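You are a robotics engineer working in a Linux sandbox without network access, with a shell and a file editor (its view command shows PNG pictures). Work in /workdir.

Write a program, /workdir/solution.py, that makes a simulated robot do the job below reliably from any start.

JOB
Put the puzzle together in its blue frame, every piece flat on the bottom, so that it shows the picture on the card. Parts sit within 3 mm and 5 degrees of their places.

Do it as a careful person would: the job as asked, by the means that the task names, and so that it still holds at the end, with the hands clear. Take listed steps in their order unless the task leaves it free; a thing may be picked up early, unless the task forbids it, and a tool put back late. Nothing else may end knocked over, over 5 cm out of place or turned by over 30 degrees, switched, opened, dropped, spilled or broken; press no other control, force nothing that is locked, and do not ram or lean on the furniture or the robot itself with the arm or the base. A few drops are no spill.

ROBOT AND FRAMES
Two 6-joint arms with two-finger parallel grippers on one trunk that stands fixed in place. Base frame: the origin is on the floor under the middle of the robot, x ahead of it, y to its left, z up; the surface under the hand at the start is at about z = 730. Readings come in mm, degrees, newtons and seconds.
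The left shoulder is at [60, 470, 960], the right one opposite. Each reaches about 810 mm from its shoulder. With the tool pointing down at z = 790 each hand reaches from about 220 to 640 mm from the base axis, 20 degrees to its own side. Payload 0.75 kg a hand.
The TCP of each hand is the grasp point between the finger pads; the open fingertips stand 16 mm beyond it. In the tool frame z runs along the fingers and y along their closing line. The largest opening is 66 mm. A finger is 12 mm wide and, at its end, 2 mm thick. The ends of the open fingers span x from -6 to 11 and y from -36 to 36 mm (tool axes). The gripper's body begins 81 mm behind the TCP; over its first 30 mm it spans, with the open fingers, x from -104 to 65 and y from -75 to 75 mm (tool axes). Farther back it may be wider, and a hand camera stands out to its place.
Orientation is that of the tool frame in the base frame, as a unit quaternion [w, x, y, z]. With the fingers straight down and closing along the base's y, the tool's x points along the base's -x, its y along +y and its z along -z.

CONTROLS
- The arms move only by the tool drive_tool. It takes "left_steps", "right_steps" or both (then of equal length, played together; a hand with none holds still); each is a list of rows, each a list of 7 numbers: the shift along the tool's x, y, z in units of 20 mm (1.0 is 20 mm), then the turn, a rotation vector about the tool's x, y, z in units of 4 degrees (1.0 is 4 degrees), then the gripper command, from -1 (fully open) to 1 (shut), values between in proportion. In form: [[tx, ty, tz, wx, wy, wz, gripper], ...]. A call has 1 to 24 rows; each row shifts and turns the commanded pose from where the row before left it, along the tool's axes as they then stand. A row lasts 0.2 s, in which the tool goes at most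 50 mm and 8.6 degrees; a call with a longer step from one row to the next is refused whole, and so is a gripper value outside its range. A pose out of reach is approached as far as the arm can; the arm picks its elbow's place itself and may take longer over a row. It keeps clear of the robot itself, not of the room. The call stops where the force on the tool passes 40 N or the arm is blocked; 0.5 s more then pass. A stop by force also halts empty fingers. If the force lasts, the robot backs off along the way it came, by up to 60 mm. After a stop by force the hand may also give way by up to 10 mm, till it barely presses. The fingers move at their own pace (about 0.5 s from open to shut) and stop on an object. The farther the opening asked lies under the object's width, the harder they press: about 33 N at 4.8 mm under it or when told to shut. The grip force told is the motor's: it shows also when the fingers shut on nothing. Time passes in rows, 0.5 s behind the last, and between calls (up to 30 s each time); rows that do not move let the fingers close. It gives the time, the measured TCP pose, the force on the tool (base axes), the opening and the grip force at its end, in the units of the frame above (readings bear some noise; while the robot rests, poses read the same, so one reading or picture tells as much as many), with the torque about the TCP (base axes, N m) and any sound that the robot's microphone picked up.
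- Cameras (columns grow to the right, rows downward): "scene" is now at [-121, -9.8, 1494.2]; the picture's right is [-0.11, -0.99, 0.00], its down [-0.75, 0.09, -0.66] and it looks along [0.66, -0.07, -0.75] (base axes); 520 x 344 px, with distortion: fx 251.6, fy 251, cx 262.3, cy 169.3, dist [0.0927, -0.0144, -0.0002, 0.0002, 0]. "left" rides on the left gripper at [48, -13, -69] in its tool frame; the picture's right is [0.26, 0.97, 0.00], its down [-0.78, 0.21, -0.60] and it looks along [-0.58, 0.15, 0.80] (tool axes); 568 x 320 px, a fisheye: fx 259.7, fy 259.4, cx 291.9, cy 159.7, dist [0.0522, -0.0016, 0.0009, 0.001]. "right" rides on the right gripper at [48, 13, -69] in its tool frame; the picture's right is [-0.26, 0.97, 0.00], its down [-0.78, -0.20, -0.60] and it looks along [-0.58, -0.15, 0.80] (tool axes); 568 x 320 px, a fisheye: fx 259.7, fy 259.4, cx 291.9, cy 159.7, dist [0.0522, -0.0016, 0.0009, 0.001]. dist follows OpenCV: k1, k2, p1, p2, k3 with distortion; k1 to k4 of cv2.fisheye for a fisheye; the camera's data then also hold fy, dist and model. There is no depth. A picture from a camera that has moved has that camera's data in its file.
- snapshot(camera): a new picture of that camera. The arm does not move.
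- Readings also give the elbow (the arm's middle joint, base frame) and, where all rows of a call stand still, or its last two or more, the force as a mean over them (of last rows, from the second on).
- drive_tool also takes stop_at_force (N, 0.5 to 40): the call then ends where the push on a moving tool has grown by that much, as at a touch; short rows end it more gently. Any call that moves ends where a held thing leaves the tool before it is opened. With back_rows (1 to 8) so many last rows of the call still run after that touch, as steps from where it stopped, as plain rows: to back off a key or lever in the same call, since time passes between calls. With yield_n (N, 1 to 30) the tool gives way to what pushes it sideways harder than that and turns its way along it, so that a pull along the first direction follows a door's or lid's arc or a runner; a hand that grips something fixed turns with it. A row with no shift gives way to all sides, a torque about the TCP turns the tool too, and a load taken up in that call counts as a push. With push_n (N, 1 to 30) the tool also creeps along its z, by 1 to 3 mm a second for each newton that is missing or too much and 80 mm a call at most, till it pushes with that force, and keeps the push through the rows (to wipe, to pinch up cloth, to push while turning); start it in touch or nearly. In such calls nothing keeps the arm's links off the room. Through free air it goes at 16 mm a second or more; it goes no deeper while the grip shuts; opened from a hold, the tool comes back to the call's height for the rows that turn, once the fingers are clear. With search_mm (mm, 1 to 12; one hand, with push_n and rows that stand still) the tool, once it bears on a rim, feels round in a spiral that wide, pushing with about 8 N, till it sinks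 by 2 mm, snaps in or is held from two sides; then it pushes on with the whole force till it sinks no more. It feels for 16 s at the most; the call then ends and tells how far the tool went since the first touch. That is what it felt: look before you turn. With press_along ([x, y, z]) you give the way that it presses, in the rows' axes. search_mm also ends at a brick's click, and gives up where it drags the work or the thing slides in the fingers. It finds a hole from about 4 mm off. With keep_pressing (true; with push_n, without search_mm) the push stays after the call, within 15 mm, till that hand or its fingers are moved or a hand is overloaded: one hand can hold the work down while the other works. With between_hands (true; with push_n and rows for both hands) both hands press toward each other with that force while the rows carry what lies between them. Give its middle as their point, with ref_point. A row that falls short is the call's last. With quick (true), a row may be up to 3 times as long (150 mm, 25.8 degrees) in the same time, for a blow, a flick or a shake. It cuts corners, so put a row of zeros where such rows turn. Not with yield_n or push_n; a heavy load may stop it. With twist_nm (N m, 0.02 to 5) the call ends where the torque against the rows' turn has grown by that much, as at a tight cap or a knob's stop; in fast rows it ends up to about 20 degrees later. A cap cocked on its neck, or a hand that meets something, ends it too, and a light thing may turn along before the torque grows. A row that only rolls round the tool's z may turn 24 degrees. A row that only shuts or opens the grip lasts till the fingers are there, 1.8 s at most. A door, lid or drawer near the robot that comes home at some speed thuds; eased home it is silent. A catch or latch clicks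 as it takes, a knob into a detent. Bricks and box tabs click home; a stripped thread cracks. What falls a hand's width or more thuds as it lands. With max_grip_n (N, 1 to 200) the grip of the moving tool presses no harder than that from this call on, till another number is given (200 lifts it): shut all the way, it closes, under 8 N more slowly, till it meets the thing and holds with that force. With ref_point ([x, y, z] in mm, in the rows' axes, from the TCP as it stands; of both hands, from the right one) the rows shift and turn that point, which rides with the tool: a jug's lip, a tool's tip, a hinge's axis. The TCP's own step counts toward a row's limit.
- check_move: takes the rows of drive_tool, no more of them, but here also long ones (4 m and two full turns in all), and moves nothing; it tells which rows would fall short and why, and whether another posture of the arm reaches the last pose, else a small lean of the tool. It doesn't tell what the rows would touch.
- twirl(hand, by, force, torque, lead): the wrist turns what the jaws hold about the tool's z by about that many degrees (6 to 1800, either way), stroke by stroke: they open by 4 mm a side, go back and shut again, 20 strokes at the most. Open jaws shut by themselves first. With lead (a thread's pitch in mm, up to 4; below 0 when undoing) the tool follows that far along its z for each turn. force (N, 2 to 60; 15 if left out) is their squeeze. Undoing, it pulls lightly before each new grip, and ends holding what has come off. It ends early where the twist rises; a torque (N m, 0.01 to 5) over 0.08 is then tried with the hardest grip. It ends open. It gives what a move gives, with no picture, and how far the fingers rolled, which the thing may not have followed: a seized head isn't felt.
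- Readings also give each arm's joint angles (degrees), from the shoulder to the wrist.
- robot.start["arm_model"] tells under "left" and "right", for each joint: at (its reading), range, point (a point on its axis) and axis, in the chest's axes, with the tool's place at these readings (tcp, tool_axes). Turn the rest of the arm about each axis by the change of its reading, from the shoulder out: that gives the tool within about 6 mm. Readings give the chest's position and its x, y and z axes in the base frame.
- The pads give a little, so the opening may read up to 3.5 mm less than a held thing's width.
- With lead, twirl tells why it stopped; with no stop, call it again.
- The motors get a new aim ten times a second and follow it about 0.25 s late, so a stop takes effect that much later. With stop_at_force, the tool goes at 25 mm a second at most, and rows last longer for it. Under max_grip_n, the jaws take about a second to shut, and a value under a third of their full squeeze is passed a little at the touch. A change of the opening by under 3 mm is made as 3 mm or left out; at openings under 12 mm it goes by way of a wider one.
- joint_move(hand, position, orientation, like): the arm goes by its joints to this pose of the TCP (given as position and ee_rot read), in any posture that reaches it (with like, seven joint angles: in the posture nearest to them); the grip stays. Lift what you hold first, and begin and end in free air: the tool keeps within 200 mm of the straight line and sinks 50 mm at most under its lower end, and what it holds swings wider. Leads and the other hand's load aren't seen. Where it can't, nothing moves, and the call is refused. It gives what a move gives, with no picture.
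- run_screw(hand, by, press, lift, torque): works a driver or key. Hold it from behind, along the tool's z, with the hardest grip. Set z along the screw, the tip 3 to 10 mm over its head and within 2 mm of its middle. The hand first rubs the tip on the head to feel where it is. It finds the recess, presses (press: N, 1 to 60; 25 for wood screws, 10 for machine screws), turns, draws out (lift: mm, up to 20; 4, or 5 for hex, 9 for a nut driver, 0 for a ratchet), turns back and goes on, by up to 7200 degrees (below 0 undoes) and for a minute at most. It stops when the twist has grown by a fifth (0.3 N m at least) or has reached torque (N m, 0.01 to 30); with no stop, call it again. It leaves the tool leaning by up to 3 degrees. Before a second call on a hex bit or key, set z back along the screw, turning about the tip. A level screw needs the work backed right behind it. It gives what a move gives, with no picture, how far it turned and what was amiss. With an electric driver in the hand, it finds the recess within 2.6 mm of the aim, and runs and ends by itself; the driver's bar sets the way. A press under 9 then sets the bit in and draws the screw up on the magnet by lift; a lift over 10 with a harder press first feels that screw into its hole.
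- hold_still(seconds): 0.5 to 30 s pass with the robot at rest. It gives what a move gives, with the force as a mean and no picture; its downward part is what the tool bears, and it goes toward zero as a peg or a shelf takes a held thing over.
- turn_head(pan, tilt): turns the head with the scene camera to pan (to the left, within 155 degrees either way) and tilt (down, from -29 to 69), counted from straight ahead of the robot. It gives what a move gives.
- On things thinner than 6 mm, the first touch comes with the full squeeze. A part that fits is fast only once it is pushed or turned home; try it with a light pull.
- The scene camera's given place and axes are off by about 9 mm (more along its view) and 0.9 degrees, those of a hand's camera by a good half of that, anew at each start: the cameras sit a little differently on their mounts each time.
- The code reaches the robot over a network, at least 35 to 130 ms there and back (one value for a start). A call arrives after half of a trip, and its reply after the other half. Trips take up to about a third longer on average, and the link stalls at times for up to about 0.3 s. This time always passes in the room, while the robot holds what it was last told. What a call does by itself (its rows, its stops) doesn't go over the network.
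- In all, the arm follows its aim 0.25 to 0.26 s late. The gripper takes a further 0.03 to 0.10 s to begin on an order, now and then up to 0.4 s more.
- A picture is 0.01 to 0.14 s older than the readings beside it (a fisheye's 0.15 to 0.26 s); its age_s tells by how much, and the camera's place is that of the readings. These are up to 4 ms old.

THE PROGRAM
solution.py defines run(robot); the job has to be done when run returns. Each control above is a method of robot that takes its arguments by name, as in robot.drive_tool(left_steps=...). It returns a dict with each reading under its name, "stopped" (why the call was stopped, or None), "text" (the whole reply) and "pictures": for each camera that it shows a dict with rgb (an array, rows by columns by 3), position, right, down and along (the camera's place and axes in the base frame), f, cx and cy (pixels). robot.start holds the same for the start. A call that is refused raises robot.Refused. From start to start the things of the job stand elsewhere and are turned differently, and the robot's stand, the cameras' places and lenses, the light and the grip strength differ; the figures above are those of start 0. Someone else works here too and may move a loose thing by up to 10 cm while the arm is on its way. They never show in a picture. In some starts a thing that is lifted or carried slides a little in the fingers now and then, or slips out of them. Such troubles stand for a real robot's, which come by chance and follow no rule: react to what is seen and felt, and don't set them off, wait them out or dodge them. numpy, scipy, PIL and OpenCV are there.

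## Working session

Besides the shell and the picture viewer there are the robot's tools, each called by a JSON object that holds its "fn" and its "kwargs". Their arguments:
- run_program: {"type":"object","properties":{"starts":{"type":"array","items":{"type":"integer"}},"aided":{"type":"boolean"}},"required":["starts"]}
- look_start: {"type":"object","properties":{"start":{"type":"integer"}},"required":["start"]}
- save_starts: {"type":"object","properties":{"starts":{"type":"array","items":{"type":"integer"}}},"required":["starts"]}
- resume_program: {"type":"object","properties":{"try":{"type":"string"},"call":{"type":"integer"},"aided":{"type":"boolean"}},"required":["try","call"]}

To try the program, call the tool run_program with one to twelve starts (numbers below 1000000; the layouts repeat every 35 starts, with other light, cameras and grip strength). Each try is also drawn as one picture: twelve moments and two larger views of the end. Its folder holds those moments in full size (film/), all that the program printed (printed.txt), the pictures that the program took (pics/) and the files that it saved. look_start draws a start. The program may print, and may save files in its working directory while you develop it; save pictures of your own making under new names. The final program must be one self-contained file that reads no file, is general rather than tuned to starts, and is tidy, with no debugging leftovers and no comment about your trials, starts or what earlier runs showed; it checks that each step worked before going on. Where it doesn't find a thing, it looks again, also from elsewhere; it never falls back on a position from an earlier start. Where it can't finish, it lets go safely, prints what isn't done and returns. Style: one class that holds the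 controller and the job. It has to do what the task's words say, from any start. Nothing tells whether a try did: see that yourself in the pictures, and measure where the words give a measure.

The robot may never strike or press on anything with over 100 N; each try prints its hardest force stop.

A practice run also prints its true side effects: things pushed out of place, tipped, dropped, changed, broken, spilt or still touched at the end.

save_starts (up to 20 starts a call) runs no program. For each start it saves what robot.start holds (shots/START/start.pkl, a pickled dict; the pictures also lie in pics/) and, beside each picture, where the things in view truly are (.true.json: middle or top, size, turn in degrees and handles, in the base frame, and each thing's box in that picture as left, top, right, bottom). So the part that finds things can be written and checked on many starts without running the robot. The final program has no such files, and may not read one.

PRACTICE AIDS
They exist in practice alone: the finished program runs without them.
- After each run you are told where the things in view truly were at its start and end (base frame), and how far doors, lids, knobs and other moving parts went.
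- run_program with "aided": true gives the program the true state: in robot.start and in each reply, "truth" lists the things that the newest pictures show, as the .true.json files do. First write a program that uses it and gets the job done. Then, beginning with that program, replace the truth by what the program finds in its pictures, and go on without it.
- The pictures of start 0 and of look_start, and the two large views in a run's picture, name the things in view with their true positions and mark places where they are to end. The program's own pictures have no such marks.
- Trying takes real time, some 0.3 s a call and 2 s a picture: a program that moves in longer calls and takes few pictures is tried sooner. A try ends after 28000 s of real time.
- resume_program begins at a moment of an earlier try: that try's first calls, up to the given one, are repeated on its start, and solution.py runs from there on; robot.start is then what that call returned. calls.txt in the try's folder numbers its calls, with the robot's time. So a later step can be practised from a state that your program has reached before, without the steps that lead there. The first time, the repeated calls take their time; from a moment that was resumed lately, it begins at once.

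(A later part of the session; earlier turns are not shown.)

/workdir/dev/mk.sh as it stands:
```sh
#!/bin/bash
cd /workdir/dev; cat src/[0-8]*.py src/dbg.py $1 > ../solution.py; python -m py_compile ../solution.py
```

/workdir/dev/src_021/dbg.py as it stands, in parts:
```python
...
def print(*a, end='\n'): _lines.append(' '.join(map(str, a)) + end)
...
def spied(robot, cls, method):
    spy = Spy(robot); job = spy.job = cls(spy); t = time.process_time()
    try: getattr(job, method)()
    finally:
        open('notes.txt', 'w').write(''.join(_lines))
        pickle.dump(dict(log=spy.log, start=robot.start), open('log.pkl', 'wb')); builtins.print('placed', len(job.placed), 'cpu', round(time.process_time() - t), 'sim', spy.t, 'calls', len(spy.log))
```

```bash
cd /workdir/dev; cat > e2.py <<'EOF'
class Short(PuzzleJob):
    def next_move(self):
        return None if self.robot.t > 620 else super().next_move()
def run(robot): spied(robot, Short, 'run')
EOF
./mk.sh e2.py; cat src/20_vision.py
```

```text
    # ---- Reading the pictures ----

    def look(self, arm):
        """A new view from the arm's camera, with its colour cast taken out."""
        shot = self.robot.snapshot(camera=arm.hand)["pictures"][arm.hand]
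        return self.make_view(arm, shot)

    def make_view(self, arm, shot):
        rgb = np.asarray(shot["rgb"], np.float32)
        pixels = rgb[::4, ::4].reshape(-1, 3)
        hue = chroma(pixels)
        plain = ((pixels.min(1) > 120) & (pixels.max(1) < 250)
                 & (abs(hue[:, 0] - 0.05) < 0.09) & (abs(hue[:, 1]) < 0.05))
        if plain.sum() > 500 and len(arm.tints) < 12:
            arm.tints.append(np.median(unit(pixels[plain]), 0) / unit(np.array([1.06, 1.02, 0.92])))
        if arm.tints:
            rgb = rgb / np.median(arm.tints, 0).astype(np.float32)
        view = SimpleNamespace(
            arm=arm, rgb=rgb, hue=chroma(rgb), joints=arm.joints, camera=self.tool(arm) @ arm.mount,
            middle=np.array([shot["cx"], shot["cy"]]), focal=np.array([shot["f"], shot["fy"]]),
            distortion=np.r_[np.asarray(shot["dist"])[3::-1], 1])
        view.free = np.zeros(rgb.shape[:2], np.uint8)
        cv2.circle(view.free, tuple(view.middle.astype(int).tolist()), 285, 1, -1)
        lengths = np.arange(0, 81, 5)
        for side in (1, -1):
            outline = np.r_[finger_line("front", arm.opening, side, lengths[::-1]),
                            finger_line("back", arm.opening, side, lengths)]
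            self.hide(view, project(view, apply(self.tool(arm), outline)))
        return view

    @staticmethod
    def hide(view, pixels):
        """Mark a polygon of the view, with a small border, as not to be read."""
        polygon = [np.round(pixels).astype(np.int32)]
        view.free = view.free.copy()
        cv2.fillPoly(view.free, polygon, 0)
        cv2.polylines(view.free, polygon, True, 0, 5)

    @staticmethod
    def colour_edges(profile, slope, edges):
        """How well each step along the search lines passes from the inner to the outer colour."""
        hue = chroma(profile)
        inside, outside = np.roll(hue, 4, 1), np.roll(hue, -4, 1)
        inner, outer = edges["inner"][:, None], edges["outer"][:, None]
        differs = 1 - np.exp(-((inside - outside) ** 2).sum(-1) / 0.08 ** 2)
        strength = np.linalg.norm(slope, axis=2) + abs(slope[..., 0] - slope[..., 2])
        fits = np.where(np.isnan(outer[..., 0]), differs, likeness(outside, np.nan_to_num(outer)))
        seams, light = edges["seam"], profile[edges["seam"]].mean(2)
        strength[seams] = 5 * gaussian_filter1d(light, 2.0, axis=1, order=2)
        fits[seams] = light < 0.94 * np.minimum(np.roll(light, 5, 1), np.roll(light, -5, 1))
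        return strength, likeness(inside, inner) * fits

    @staticmethod
    def dark_edges(profile, slope, edges):
        """How well each step along the search lines passes from a dark finger to the light."""
        return np.maximum(slope.mean(2), 0), np.roll(profile.max(2), 5, 1) < 100

    def find_edges(self, view, edges, reach, judge):
        """For each modelled edge: its pixel, the direction across it, and the seen edge's offset."""
        pixels = project(view, edges["point"])
        across = unit(project(view, edges["point"] + 0.1 * edges["ahead"]) - pixels)[:, ::-1] * (1, -1)
        outward = project(view, edges["point"] + 0.1 * edges["normal"]) - pixels
        across *= np.sign((across * outward).sum(1, keepdims=True))
        steps = np.arange(-reach - 4, reach + 4.1, 0.5)
        lines = pixels[:, None] + steps[:, None] * across[:, None]
        profile = sample(view.rgb, lines)
        strength, fits = judge(profile, 2 * gaussian_filter1d(profile, 1.4, axis=1, order=1), edges)
        free = sample(view.free, lines) > 0
        peak = (strength >= np.roll(strength, 1, 1)) & (strength >= np.roll(strength, -1, 1))
        score = np.minimum(strength, 60) * fits * peak * np.roll(free, 3, 1) * np.roll(free, -3, 1)
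        score *= (abs(steps) <= reach) * np.exp(-0.5 * (steps / reach) ** 2)
        row, best = np.arange(len(edges)), np.clip(score.argmax(1), 1, len(steps) - 2)
        before, top, after = (strength[row, best + shift] for shift in (-1, 0, 1))
        offsets = steps[best] + 0.25 * (before - after) / np.minimum(before - 2 * top + after, -1e-6)
        found = (score[row, best] > 4) & (fits[row, best] > 0.25)
        return pixels, across, np.where(found, offsets, np.nan), free[:, len(steps) // 2]

    def fit(self, view, edges, start, freedom, reaches, judge=None, play=None):
        """Move a model from a pose till its edges lie on the view's.

        freedom: how far it may plausibly shift and turn, in its own axes. reaches: the search
        widths in pixels, from coarse to fine. play: how far each of its parts may slide and turn
        by itself. The result has the pose, the slides, the number and the share of visible edge
        samples that fit, and how uncertain the pose remains.
        """
        def points_at(values):
            slides = values[6:].reshape(-1, 3)[parts] if play else np.zeros((1, 3))
            return apply(start @ nudge(values[:6], centre),
                         edges["point"] + slides * (1, 1, 0) + slides[:, 2:] * levers)

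        labels, parts = np.unique(edges["part"], return_inverse=True)
        centre = edges["point"].mean(0)
        middles = np.array([edges["point"][edges["part"] == label].mean(0) for label in labels])
        levers = np.radians(np.cross((0, 0, 1), edges["point"] - middles[parts]))
        stiffness = np.diag(1 / np.r_[freedom, np.outer(1 + (labels == RIM), play or ()).ravel()] ** 2)
        change = np.zeros(len(stiffness))
        for reach in reaches:
            placed = moved(edges, start @ nudge(change[:6], centre))
            placed["point"] = points = points_at(change)
            pixels, across, offsets, free = self.find_edges(view, placed, reach, judge or self.colour_edges)
            gradients = np.stack([((project(view, points + 0.01 * axis) - pixels) * across).sum(1)
                                  for axis in np.eye(3)], 1)
            slopes = np.stack([((points_at(change + 0.01 * axis) - points) * gradients).sum(1)
                               for axis in np.eye(len(change))], 1) * 1e4
            slopes, offsets = slopes[~np.isnan(offsets)], offsets[~np.isnan(offsets)]
            noise, update = max(0.35, reach / 5), np.zeros(len(change))
            for loosen in (3, 2, 1.5, 1, 1, 1):
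                misses = offsets - slopes @ update
                weights = 0.15 / (noise ** 2 + (misses / loosen) ** 2)
                information = slopes.T @ (slopes * weights[:, None]) + stiffness
                update = np.linalg.solve(information, slopes.T @ (offsets * weights) - stiffness @ change)
            change = change + update
        count = int((abs(offsets - slopes @ update) < 0.7).sum())
        slides = {label: nudge((x, y, 0, 0, 0, yaw), middle)
                  for label, middle, (x, y, yaw) in zip(labels, middles, change[6:].reshape(-1, 3))}
        return SimpleNamespace(pose=start @ nudge(change[:6], centre), slides=slides, count=count,
                               support=count / max(free.sum(), min(0.3 * len(edges), 100)),
                               doubt=np.sqrt(np.diag(np.linalg.inv(information))[:6]))

    @staticmethod
    def best_pose(view, features, points, expected, poses):
        """Among many poses of a model, the one where the view best agrees with its colours."""
        expected = expected - expected.mean(0)
        features = cv2.GaussianBlur(features, (0, 0), 2.5).reshape(*view.free.shape, -1)
        features = features * view.free[..., None]
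        scores = []
        for first in range(0, len(poses), 2000):
            batch = poses[first:first + 2000]
            places = np.einsum("nij,kj->nki", batch[:, :3, :3], points) + batch[:, None, :3, 3]
            seen = sample(features, project(view, places)).reshape(len(batch), len(points), -1)
            scores.append((seen * expected).sum((1, 2)))
        return poses[np.concatenate(scores).argmax()]

    def find_frame(self, view, near, spread):
        """Search around a pose for the blue rim. The fit, or None."""
        rim, beside = (along_polygon(box(-100 - out, -75 - out, 100 + out, 75 + out), 16)[0]
                       for out in (9.5, 30))
        within = along_polygon(box(-88, -63, 88, 63), 16)[0]
        for piece in self.placed:
            within = within[painted(self.models[piece].mask, within) == 0]
        points = np.r_[rim, beside, within]
        expected = (np.arange(len(points)) < len(rim))[:, None] * 1.0
        shifts = np.arange(-spread, spread + 1, 10)
        poses = np.array([near @ pose((x, y, z), turn("z", yaw))
                          for yaw in range(-15, 16, 6) for z in (-20, 0, 20)
                          for x, y in grid(shifts, shifts)])
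        start = self.best_pose(view, colour_features(view.hue)[..., 0],
                               np.c_[points, np.full(len(points), RIM_Z)], expected, poses)
        fit = self.fit(view, self.landmarks(view, start), start, (30, 30, 30, 6, 6, 6), (16, 12, 8, 5, 3, 2))
        return fit if fit.support > 0.35 and fit.doubt.max() < 1.0 else None

    def landmarks(self, view, frame):
        """The edges of the frame and of the pieces in it, in the puzzle's axes.

        Where the view shows the rim's outer wall, the frame's outline is the foot of that wall.
        """
        rim = self.rim_edges.copy()
        sight = apply(inverse(frame), view.camera[:3, 3]) - rim["point"]
        rim["point"][(sight * rim["normal"]).sum(1) > 0, 2] = BOARD_Z
        return np.concatenate([rim] + [moved(self.seated_edges(piece), place)
                                       for piece, place in self.placed.items()])

    def seated_edges(self, piece):
        """A piece's edges as they show between the other pieces in the frame."""
        edges = self.models[piece].edges.copy()
        for other in set(self.placed) - {piece}:
            beyond = painted(self.models[other].mask, edges["point"] + 1.5 * edges["normal"])
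            edges["seam"] |= np.isnan(edges["outer"][:, 0]) & (beyond > 0)
        edges["point"][edges["seam"]] += HALF_GAP * edges["normal"][edges["seam"]]
        return edges

    def find_card(self, view):
        """The pose of the card's picture, if the view shows the harbour on it, else None."""
        points = grid(np.linspace(-92, 92, 13), np.linspace(-68, 68, 10), [0])
        expected = colour_features(chroma(painted(cv2.blur(self.picture, (60, 60)), points)))
        ahead, aside = self.frame[:2, 3]
        poses = np.array([pose((x, y, CARD_HEIGHT), turn("z", yaw - 90) @ turn("x", 90 - CARD_LEAN))
                          for yaw in range(-30, 31, 10) for x in np.arange(ahead + 200, ahead + 440, 15)
                          for y in np.arange(aside - 200, aside + 201, 12)])
        start = self.best_pose(view, colour_features(view.hue), points * CARD_SCALE, expected, poses)
        edges = self.inside_edges.copy()
        edges["point"] *= CARD_SCALE
        fit = self.fit(view, edges, start, (20, 20, 20, 4, 8, 3), (10, 8, 5, 3, 2))
        return fit.pose if fit.support > 0.3 else None

    def make_templates(self):
        """Every piece from above at 36 turns, 2.5 mm to the pixel: its colours, their strength, its
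        face, and its face with the border that is bare round a piece that lies alone."""
        offsets = grid(np.arange(-18, 19), np.arange(-18, 19)) * 2.5
        features = colour_features(chroma(self.picture[::4, ::4]))
        colours, faces, areas = [], [], []
        for model in self.models:
            mask = model.mask[::4, ::4]
            layers = np.dstack([features * mask[..., None], cv2.dilate(mask, np.ones((21, 21))), mask])
            layers = cv2.GaussianBlur(layers, (0, 0), 3, borderType=cv2.BORDER_CONSTANT)
            for yaw in range(0, 360, 10):
                points = offsets @ turn("z", yaw)[:2, :2] + model.centre[:2]
                pixels = (points * (2, -2) + (199.5, 149.5))[None]
                patch = sample(layers[..., :4], pixels)[0]
                faces.append(sample(layers[..., 4], pixels)[0] ** 2)
                distance = np.abs(points) - (100, 75)
                colours.append(patch[:, :3].T.ravel())
                areas.append(np.maximum(patch[:, 3], (distance.max(1) > -1) & (distance.max(1) < 5)
                                        & (np.abs(points - model.centre[:2]).max(1) < 32)))
        colours, faces, areas = (np.array(part, np.float32) for part in (colours, faces, areas))
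        return colours, (colours.reshape(len(areas), 3, -1) ** 2).sum(1), faces, areas

    def match_pieces(self, view, middle, half, pieces, on_top):
        """Where in an area the view looks like one of these pieces: (score, piece, pose), best first.

        on_top: seek them lying on the frame or on other pieces, not on the bare board or table.
        """
        height = self.frame[2, 3] + (10 if on_top else BOARD_Z + THICKNESS - 2)
        xs, ys = (np.arange(centre - size - 45, centre + size + 45, 2.5)
                  for centre, size in zip(middle, half))
        points = grid(xs, ys, [height]).reshape(len(xs), len(ys), 3)
        pixels = project(view, points)
        sight = view.camera[:3, 3] - points
        free = (sample(view.free, pixels) > 0) & (sight[..., 2] > 0.45 * np.linalg.norm(sight, axis=2))
        overhang = points + sight * (PLATFORM_TOP - height) / max(sight[0, 0, 2], 100)
        free &= (overhang[..., 0] > PLATFORM_FRONT) & (points[..., 0] > PLATFORM_FRONT)
        free &= (on_top | ~self.on_frame(points)) & ~self.behind_card(view, points)
        blur = max(0.3, 250 / np.linalg.norm(view.camera[:3, 3] - (*middle, height)) - 0.4)
        features = sample(cv2.GaussianBlur(colour_features(view.hue), (0, 0), blur), pixels) * free[..., None]
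        layers = np.dstack([features, (features ** 2).sum(2), free]).astype(np.float32)
        windows = np.lib.stride_tricks.sliding_window_view(layers, (37, 37), (0, 1))
        busy = cv2.blur(np.sqrt(layers[..., 3]), (19, 19))[18:-18, 18:-18]
        spots = np.argwhere((busy > 0.07) & (busy > 0.6 * cv2.dilate(busy, np.ones((13, 13)))))
        chosen = (np.array(pieces)[:, None] * 36 + np.arange(36)).ravel()
        colours, energies, faces, areas = (part[chosen] for part in self.templates)
        areas = faces if on_top else areas
        scores = np.zeros((len(spots), len(chosen)), np.float32)
        for first in range(0, len(spots), 1000):
            patches = windows[tuple(spots[first:first + 1000].T)].reshape(-1, 5, 37 * 37)
            agreement = patches[:, :3].reshape(len(patches), -1) @ colours.T
            shown = patches[:, 4] @ energies.T / energies.sum(1)
            norm = np.sqrt((patches[:, 3] @ areas.T + 2) * (shown * energies.sum(1) + 2))
            scores[first:first + 1000] = agreement / norm * np.minimum(1, 0.55 + 0.5 * shown)
        matches = []
        while scores.size and scores.max() > 0.66 and len(matches) < 30:
            spot, template = np.unravel_index(scores.argmax(), scores.shape)
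            piece, yaw = divmod(int(chosen[template]), 36)
            place = pose(points[tuple(spots[spot] + 18)], turn("z", 10 * yaw))
            matches.append((float(scores[spot, template]), piece, place @ pose(-self.models[piece].centre)))
            near = np.linalg.norm(spots - spots[spot], axis=1) < 14
            rivals = scores[near]
            rivals[(rivals < scores[spot, template] - 0.06) | (chosen // 36 == piece)] = 0
            scores[near] = rivals
        return matches

    def on_frame(self, points):
        """Which points lie on the rim or on a piece in the frame."""
        local = apply(inverse(self.frame), points)
        outside = (np.abs(local[..., :2]) - RIM_OUTER).max(-1)
        covered = (outside < 4) & (outside > -21)
        for piece in self.placed:
            covered |= (outside < 0) & (painted(self.models[piece].mask, local) > 0)
        return covered

    def behind_card(self, view, points):
        """Which points a view shows the card's picture at."""
        if self.card is None:
            return np.zeros(points.shape[:-1], bool)
        eye, local = apply(inverse(self.card), view.camera[:3, 3]), apply(inverse(self.card), points)
        share = eye[2] / (eye[2] - local[..., 2] + 1e-9)
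        crossing = eye + share[..., None] * (local - eye)
        return (share > 0) & (np.abs(crossing[..., :2]) < CARD_SCALE * np.array([108, 83])).all(-1)

    def search_widths(self, view, piece, place):
        """From coarse to fine, the widths in pixels that a piece's edges are sought in."""
        distance = np.linalg.norm(apply(place, self.models[piece].centre) - view.camera[:3, 3])
        return [max(2.0, round(width * view.focal[0] / distance)) for width in (5, 3.5, 2, 1, 0.5)]

    def fit_piece(self, view, piece, start, coarse=True):
        """Fit a piece near a pose, trying tilted starts too if a level one doesn't do."""
        model, widths, best = self.models[piece], self.search_widths(view, piece, start), None
        for tilt in ((0, 0), (13, 0), (-13, 0), (0, 13), (0, -13)):
            guess = start @ nudge((0, 0, 0, *tilt, 0), model.centre)
            fit = self.fit(view, model.edges, guess, (5, 5, 6, 5, 5, 6), widths)
            if best is None or fit.support > best.support:
                best = fit
            if best.support > 0.7 or not coarse:
                break
        return best

    def fit_seated(self, view, piece, place):
        """Fit a piece between its neighbours, near a pose in the frame."""
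        start = self.puzzle @ place
        return self.fit(view, self.seated_edges(piece), start, (2, 2, 3, 3, 3, 2),
                        self.search_widths(view, piece, start)[1:])
```

{"fn": "run_program", "kwargs": {"starts": [4212]}}

```text
start 4212: the program ran to its end; ended at 662 s after 538 calls; force stops 0; side effects: none; picture: runs/025_start4212/film.png
truly, at the start (base frame, mm): puzzle piece middle [331.0, 212.0, 747.0], turned -24.0 degrees; puzzle piece middle [574.0, 5.0, 747.0], turned 18.0 degrees; puzzle piece middle [437.0, -269.0, 747.0], turned 7.0 degrees; puzzle piece middle [463.0, 113.0, 747.0], turned 20.0 degrees; puzzle piece middle [580.0, -510.0, 738.0], turned -170.0 degrees; puzzle piece middle [325.0, -392.0, 747.0], turned 1.0 degrees; puzzle piece middle [439.0, 325.0, 743.0], turned 102.0 degrees; puzzle piece middle [436.0, -419.0, 747.0], turned 124.0 degrees; puzzle piece middle [622.0, 268.0, 744.0], turned 1.0 degrees; puzzle piece middle [513.0, 221.0, 747.0], turned 47.0 degrees; puzzle piece middle [552.0, -277.0, 747.0], turned -45.0 degrees; puzzle piece middle [345.0, -300.0, 747.0], turned -163.0 degrees; puzzle frame middle [430.0, -75.0, 745.0], turned -90.0 degrees; cream project board middle [430.0, -75.0, 737.0], turned -90.0 degrees
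truly, at the end (base frame, mm): puzzle piece middle [379.0, -4.0, 752.0], turned -90.0 degrees; puzzle piece middle [430.0, 2.0, 752.0], turned -91.0 degrees; puzzle piece middle [481.0, -5.0, 752.0], turned -90.0 degrees; puzzle piece middle [386.0, -48.0, 752.0], turned -91.0 degrees; puzzle piece middle [430.0, -48.0, 752.0], turned -90.0 degrees; puzzle piece middle [474.0, -48.0, 752.0], turned -90.0 degrees; puzzle piece middle [379.0, -99.0, 752.0], turned -89.0 degrees; puzzle piece middle [430.0, -99.0, 752.0], turned -91.0 degrees; puzzle piece middle [481.0, -99.0, 752.0], turned -90.0 degrees; puzzle piece middle [386.0, -148.0, 752.0], turned -90.0 degrees; puzzle piece middle [430.0, -142.0, 752.0], turned -91.0 degrees; puzzle piece middle [474.0, -149.0, 752.0], turned -91.0 degrees; box of coloured card middle [295.0, -880.0, 769.0], turned 180.0 degrees
placed 12 cpu 29 sim 662.0 calls 538
```

```bash
cd /workdir/dev; cat > mont.py <<'EOF'
import sys,glob,os,cv2,numpy as np
run=sys.argv[1]; lo,hi=int(sys.argv[2]),int(sys.argv[3]); st=int(sys.argv[4]) if len(sys.argv)>4 else 1
cols=int(sys.argv[5]) if len(sys.argv)>5 else 4
fs=[(int(os.path.basename(f).split('_')[0]),f) for f in glob.glob(f'/workdir/runs/{run}/pics/*.png') if 'scene' not in f]
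fs=[x for x in sorted(fs) if lo<=x[0]<=hi][::st]
ims=[]
for n,f in fs:
    im=cv2.imread(f); s=1600/cols/568; im=cv2.resize(im,None,fx=s,fy=s,interpolation=cv2.INTER_AREA)
    cv2.putText(im,os.path.basename(f)[:-4],(4,16),0,0.55,(0,255,255),2); ims.append(im)
while len(ims)%cols: ims.append(np.zeros_like(ims[0]))
cv2.imwrite('out/m.png',np.vstack([np.hstack(ims[i:i+cols]) for i in range(0,len(ims),cols)])); print(len(fs))
EOF
rm -f out/m.png; python mont.py 024_start4212 46 118 1 5; python sm.py 025; cat ../runs/024_start4212/pics/120_*.json
```

```text
27
##### 025_start4212 90.8 frame [432.08 -77.4 759.6 ] card True  n 12 weak {10: 0.99} | placed 12 cpu 29 sim 662.0 calls 538
   8r:3/4/0 9r:3/6/1 10l*:4/0/0 10r:3/6/1 11r:2/8/0 4l*:2/0/0 4l:2/8/1 5r:0/0/0 5r:3/8/2 6r:2/5/1 7r:2/8/2 0l:2/6/1 1l:2/14/3 2l:2/6/4 3l*:3/0/0 3r:4/8/1 16
     319.6 5r 328.2 ELSEWHERE [52.8 -6.21 -3.87 0.08 0.8 0.71] 
     609.6 3r 658.0 DOUBTED []; The puzzle is complete. cat: '../runs/024_start4212/pics/120_*.json': No such file or directory
```

View /workdir/dev/out/m.png

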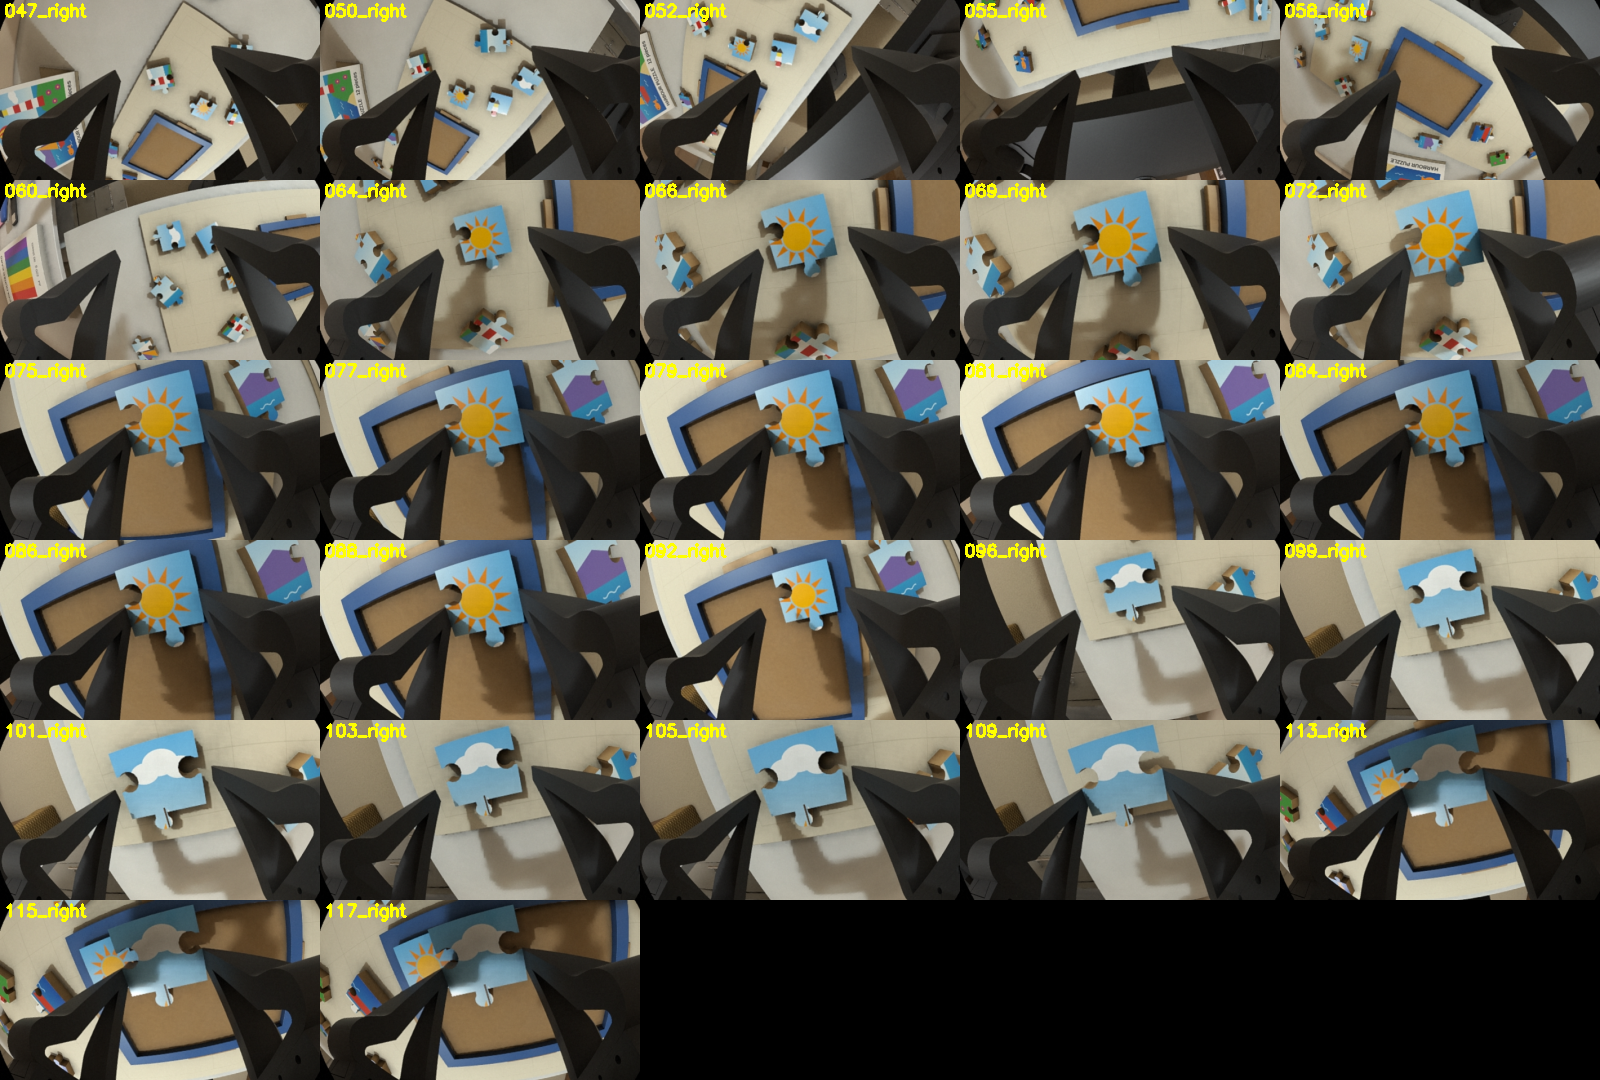

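```bash
cd /workdir/dev; rm -f out/m.png; python mont.py 024_start4212 117 215 1 5
```

```text
21
```

View /workdir/dev/out/m.png

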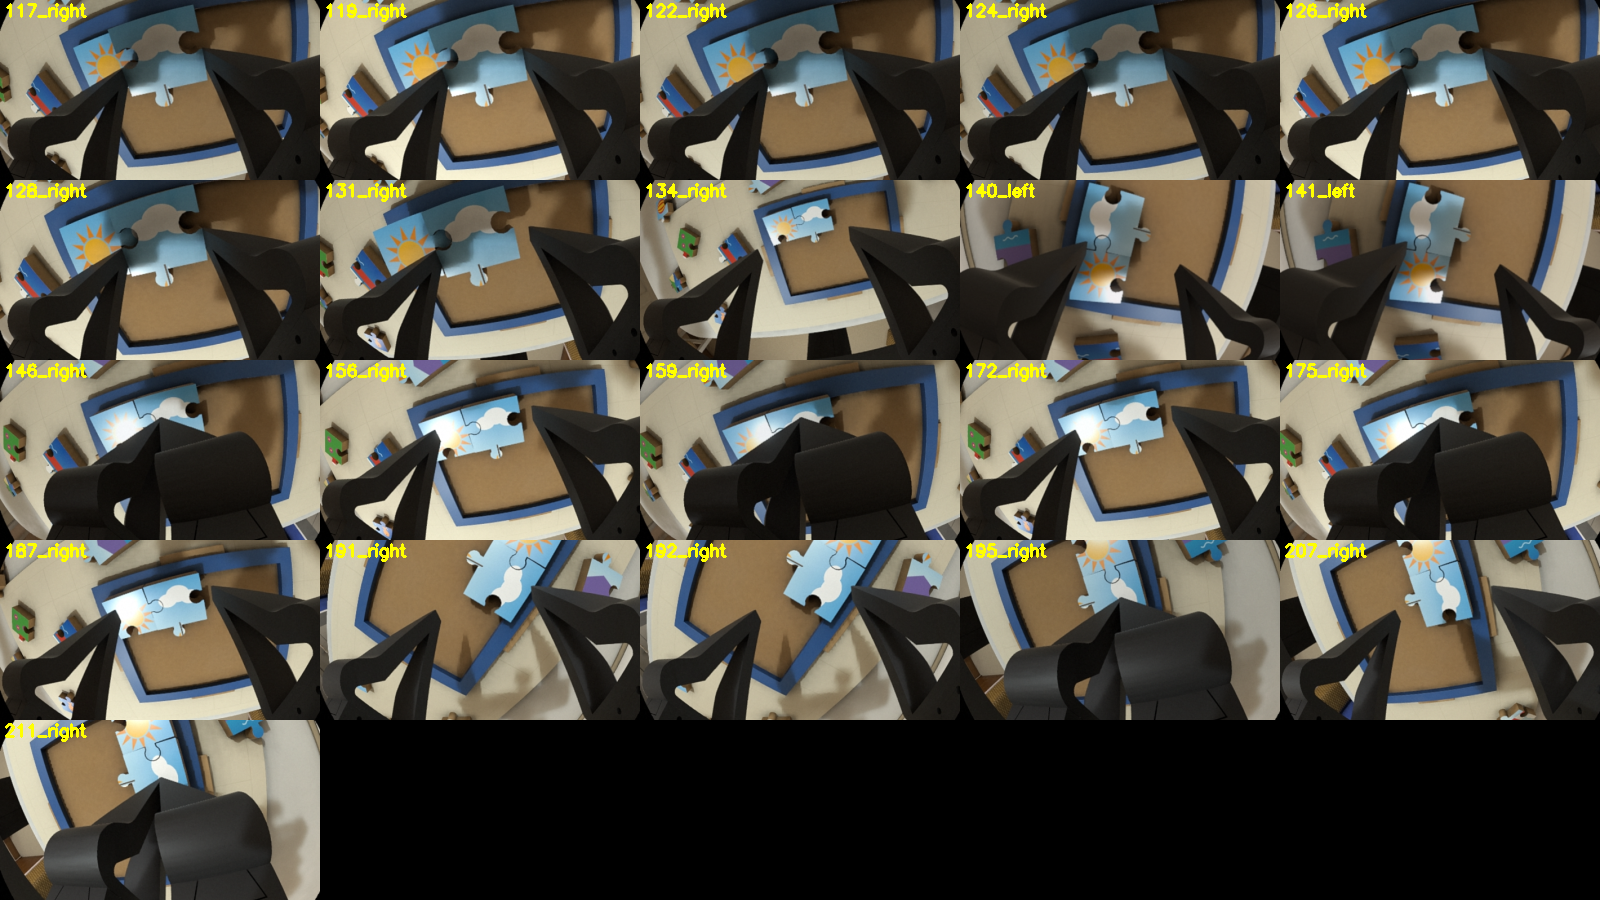

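```bash
cd /workdir/dev; rm -f out/m.png; python mont.py 024_start4212 122 140 1 2; sed -n 100,116p ../runs/024_start4212/calls.txt
```

```text
7
100 154.3 s snapshot
101 155.3 s drive_tool
102 155.4 s snapshot
103 156.9 s drive_tool
104 157.0 s snapshot
105 158.1 s drive_tool
106 158.2 s snapshot
107 159.5 s drive_tool
108 160.9 s drive_tool
109 161.0 s snapshot
110 162.8 s drive_tool
111 162.9 s snapshot
112 167.2 s drive_tool
113 172.7 s drive_tool
114 175.3 s drive_tool
115 175.4 s snapshot
116 175.6 s snapshot
```

View /workdir/dev/out/m.png

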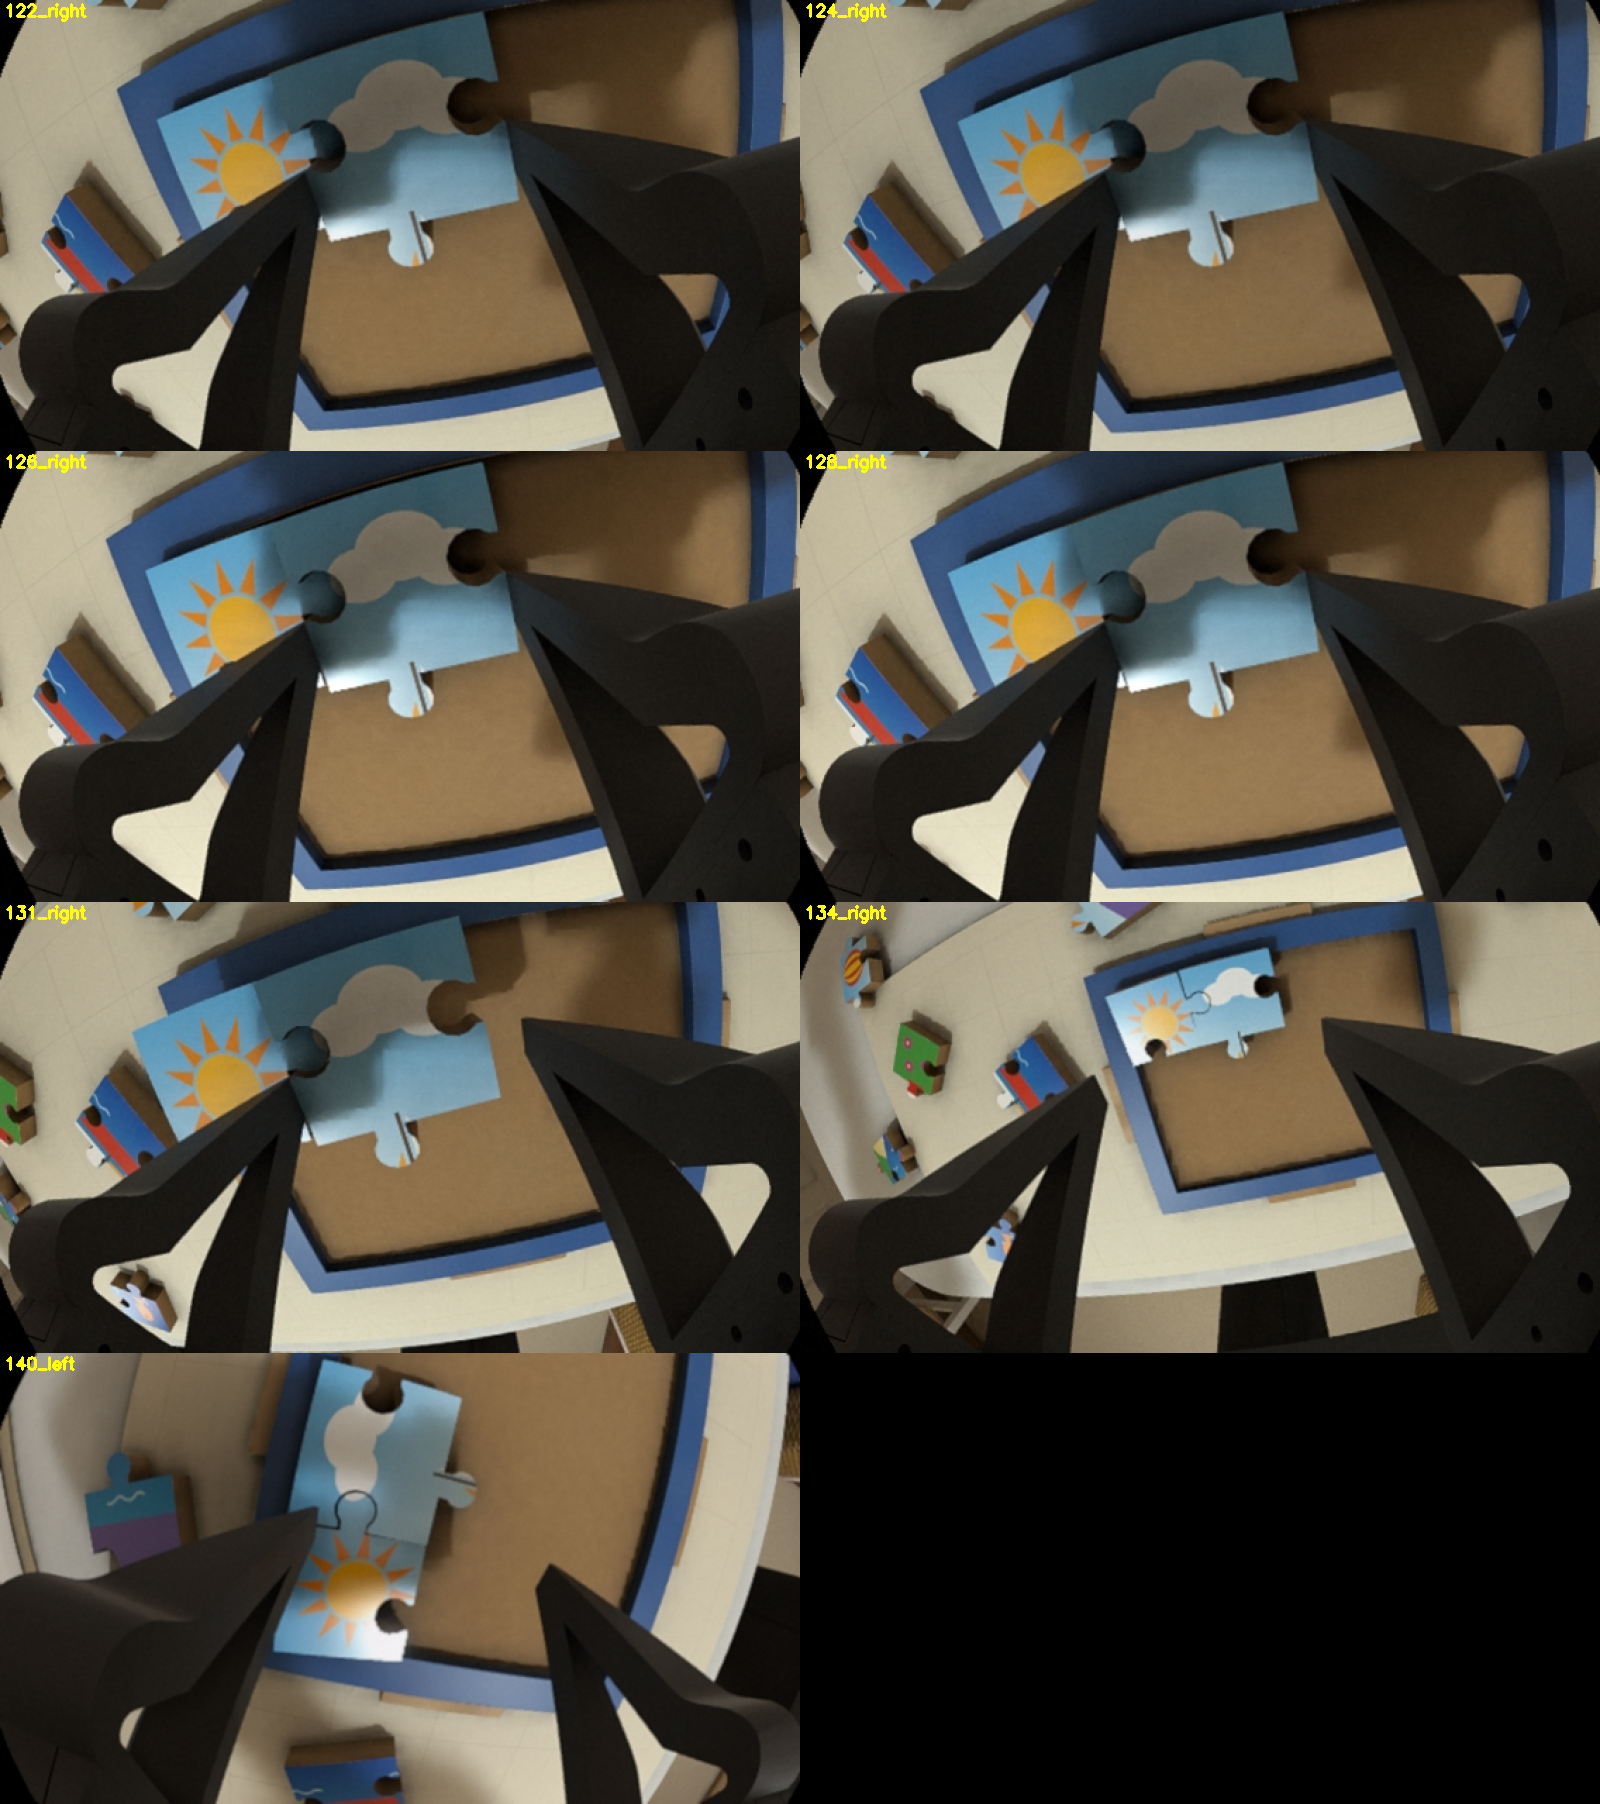

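```bash
cd /workdir/dev; rm -f out/m.png; python mont.py 024_start4212 215 420 1 6
```

```text
79
```

View /workdir/dev/out/m.png

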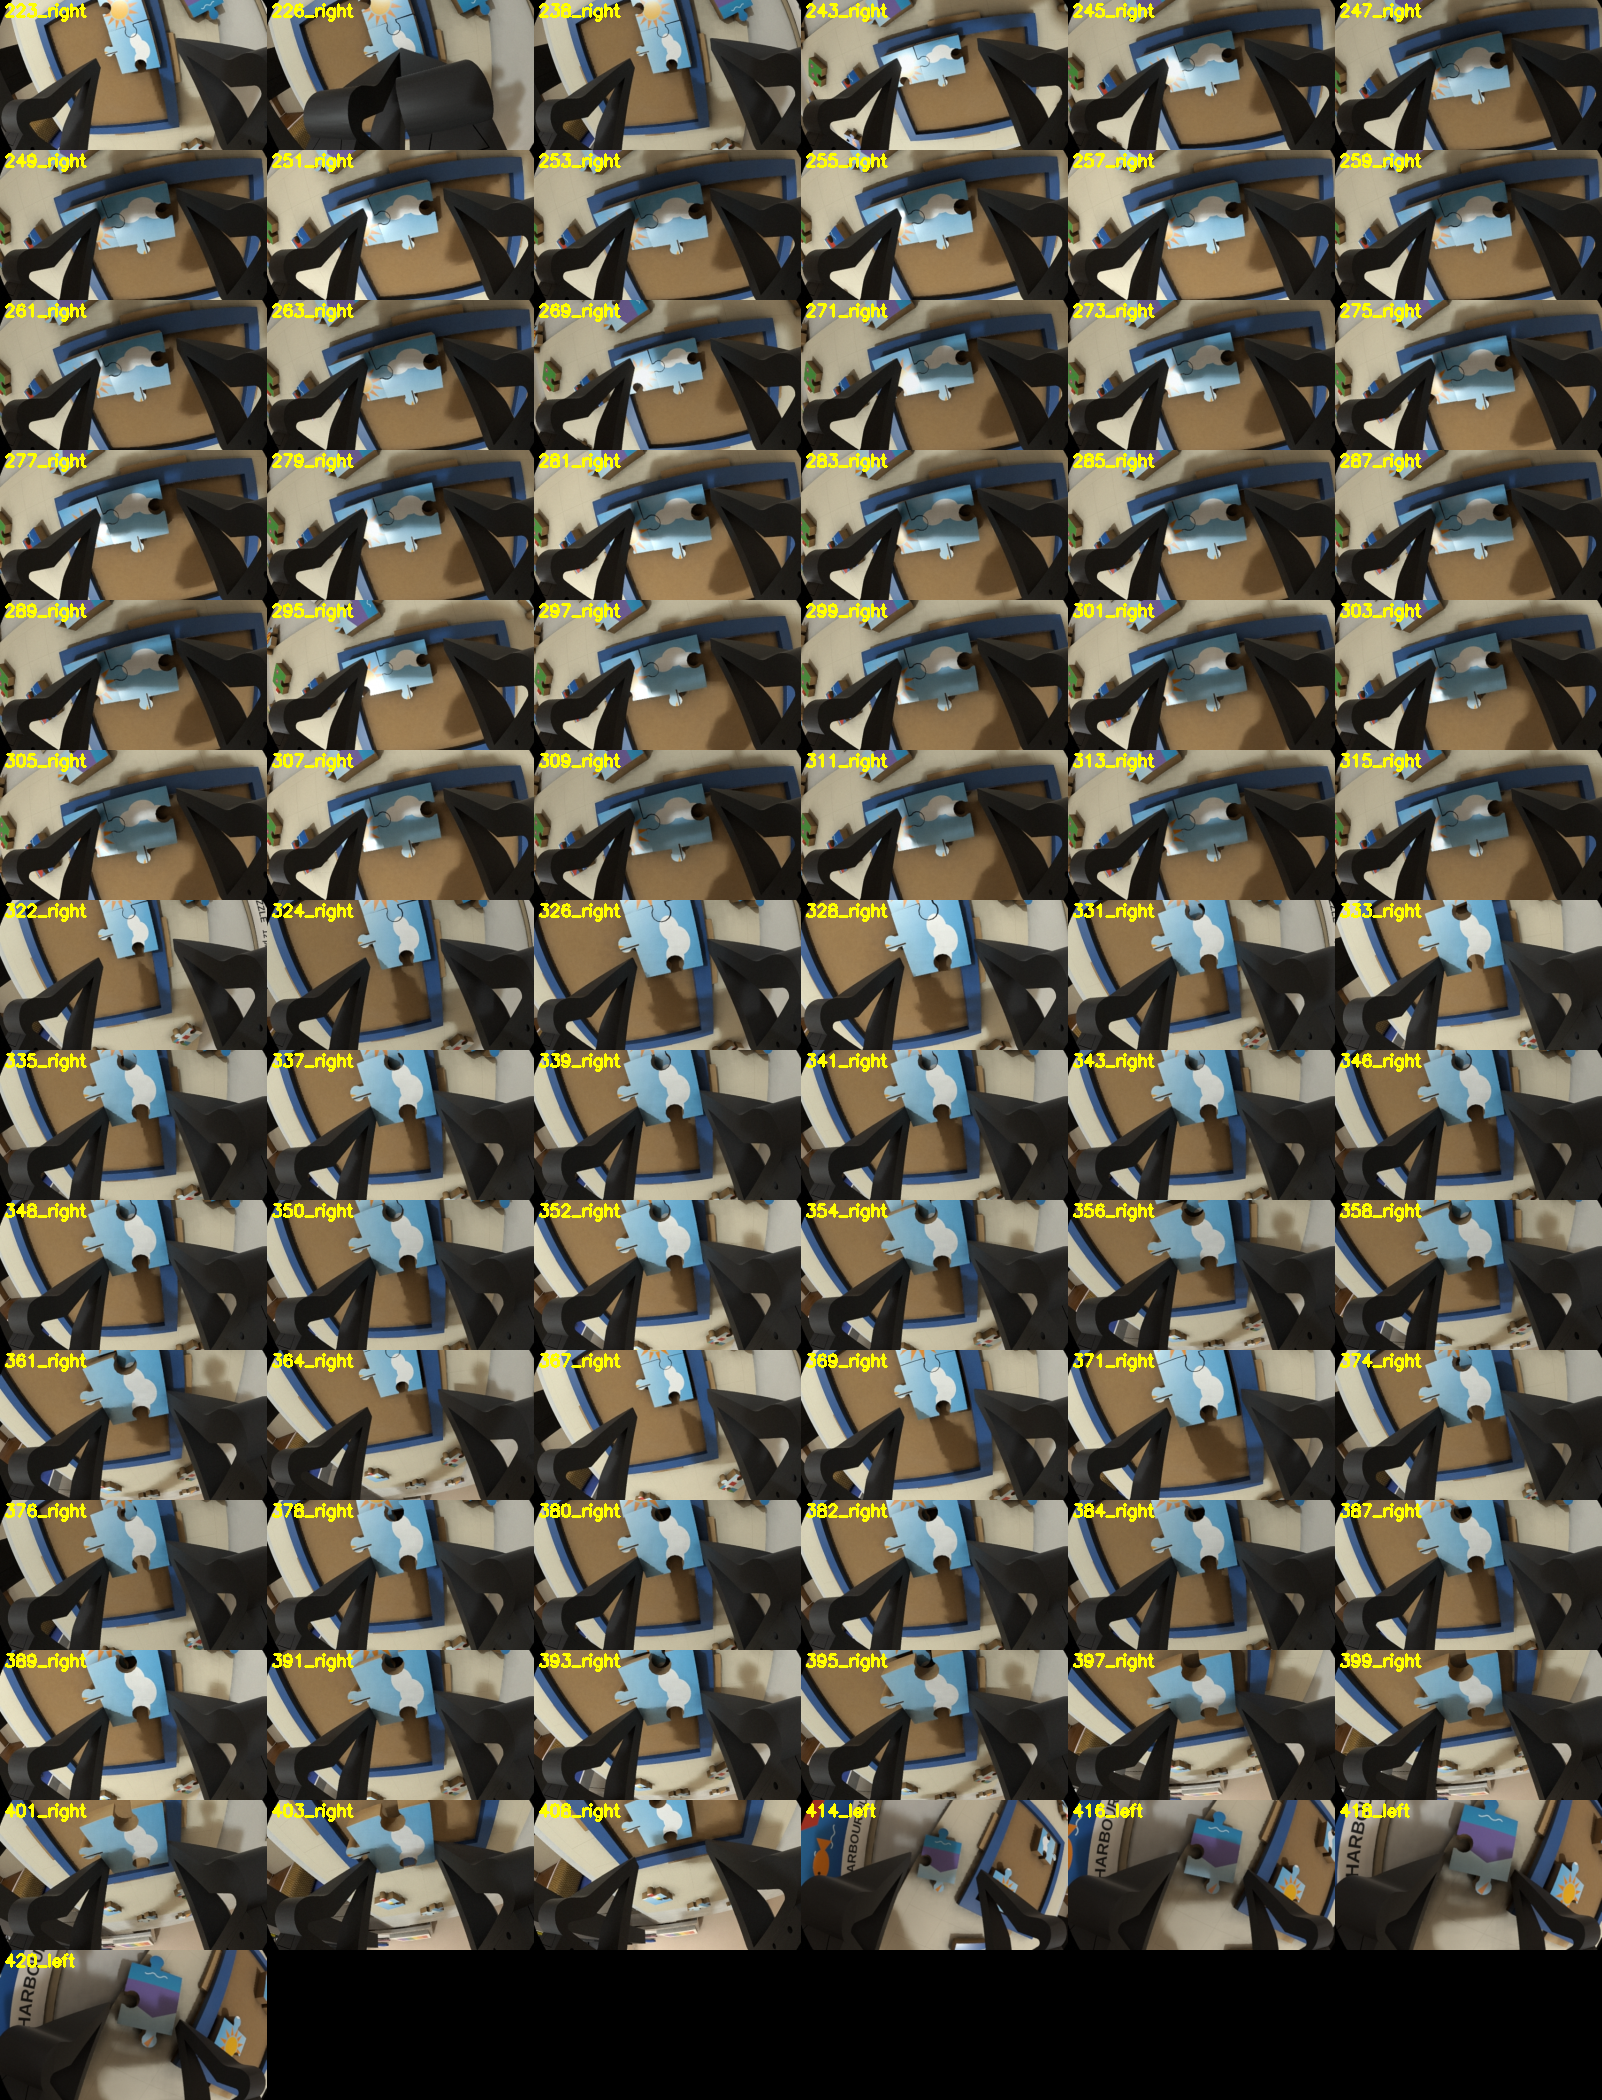

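```bash
cd /workdir/dev; rm -f out/m.png; python mont.py 024_start4212 420 3700 22 6
```

```text
60
```

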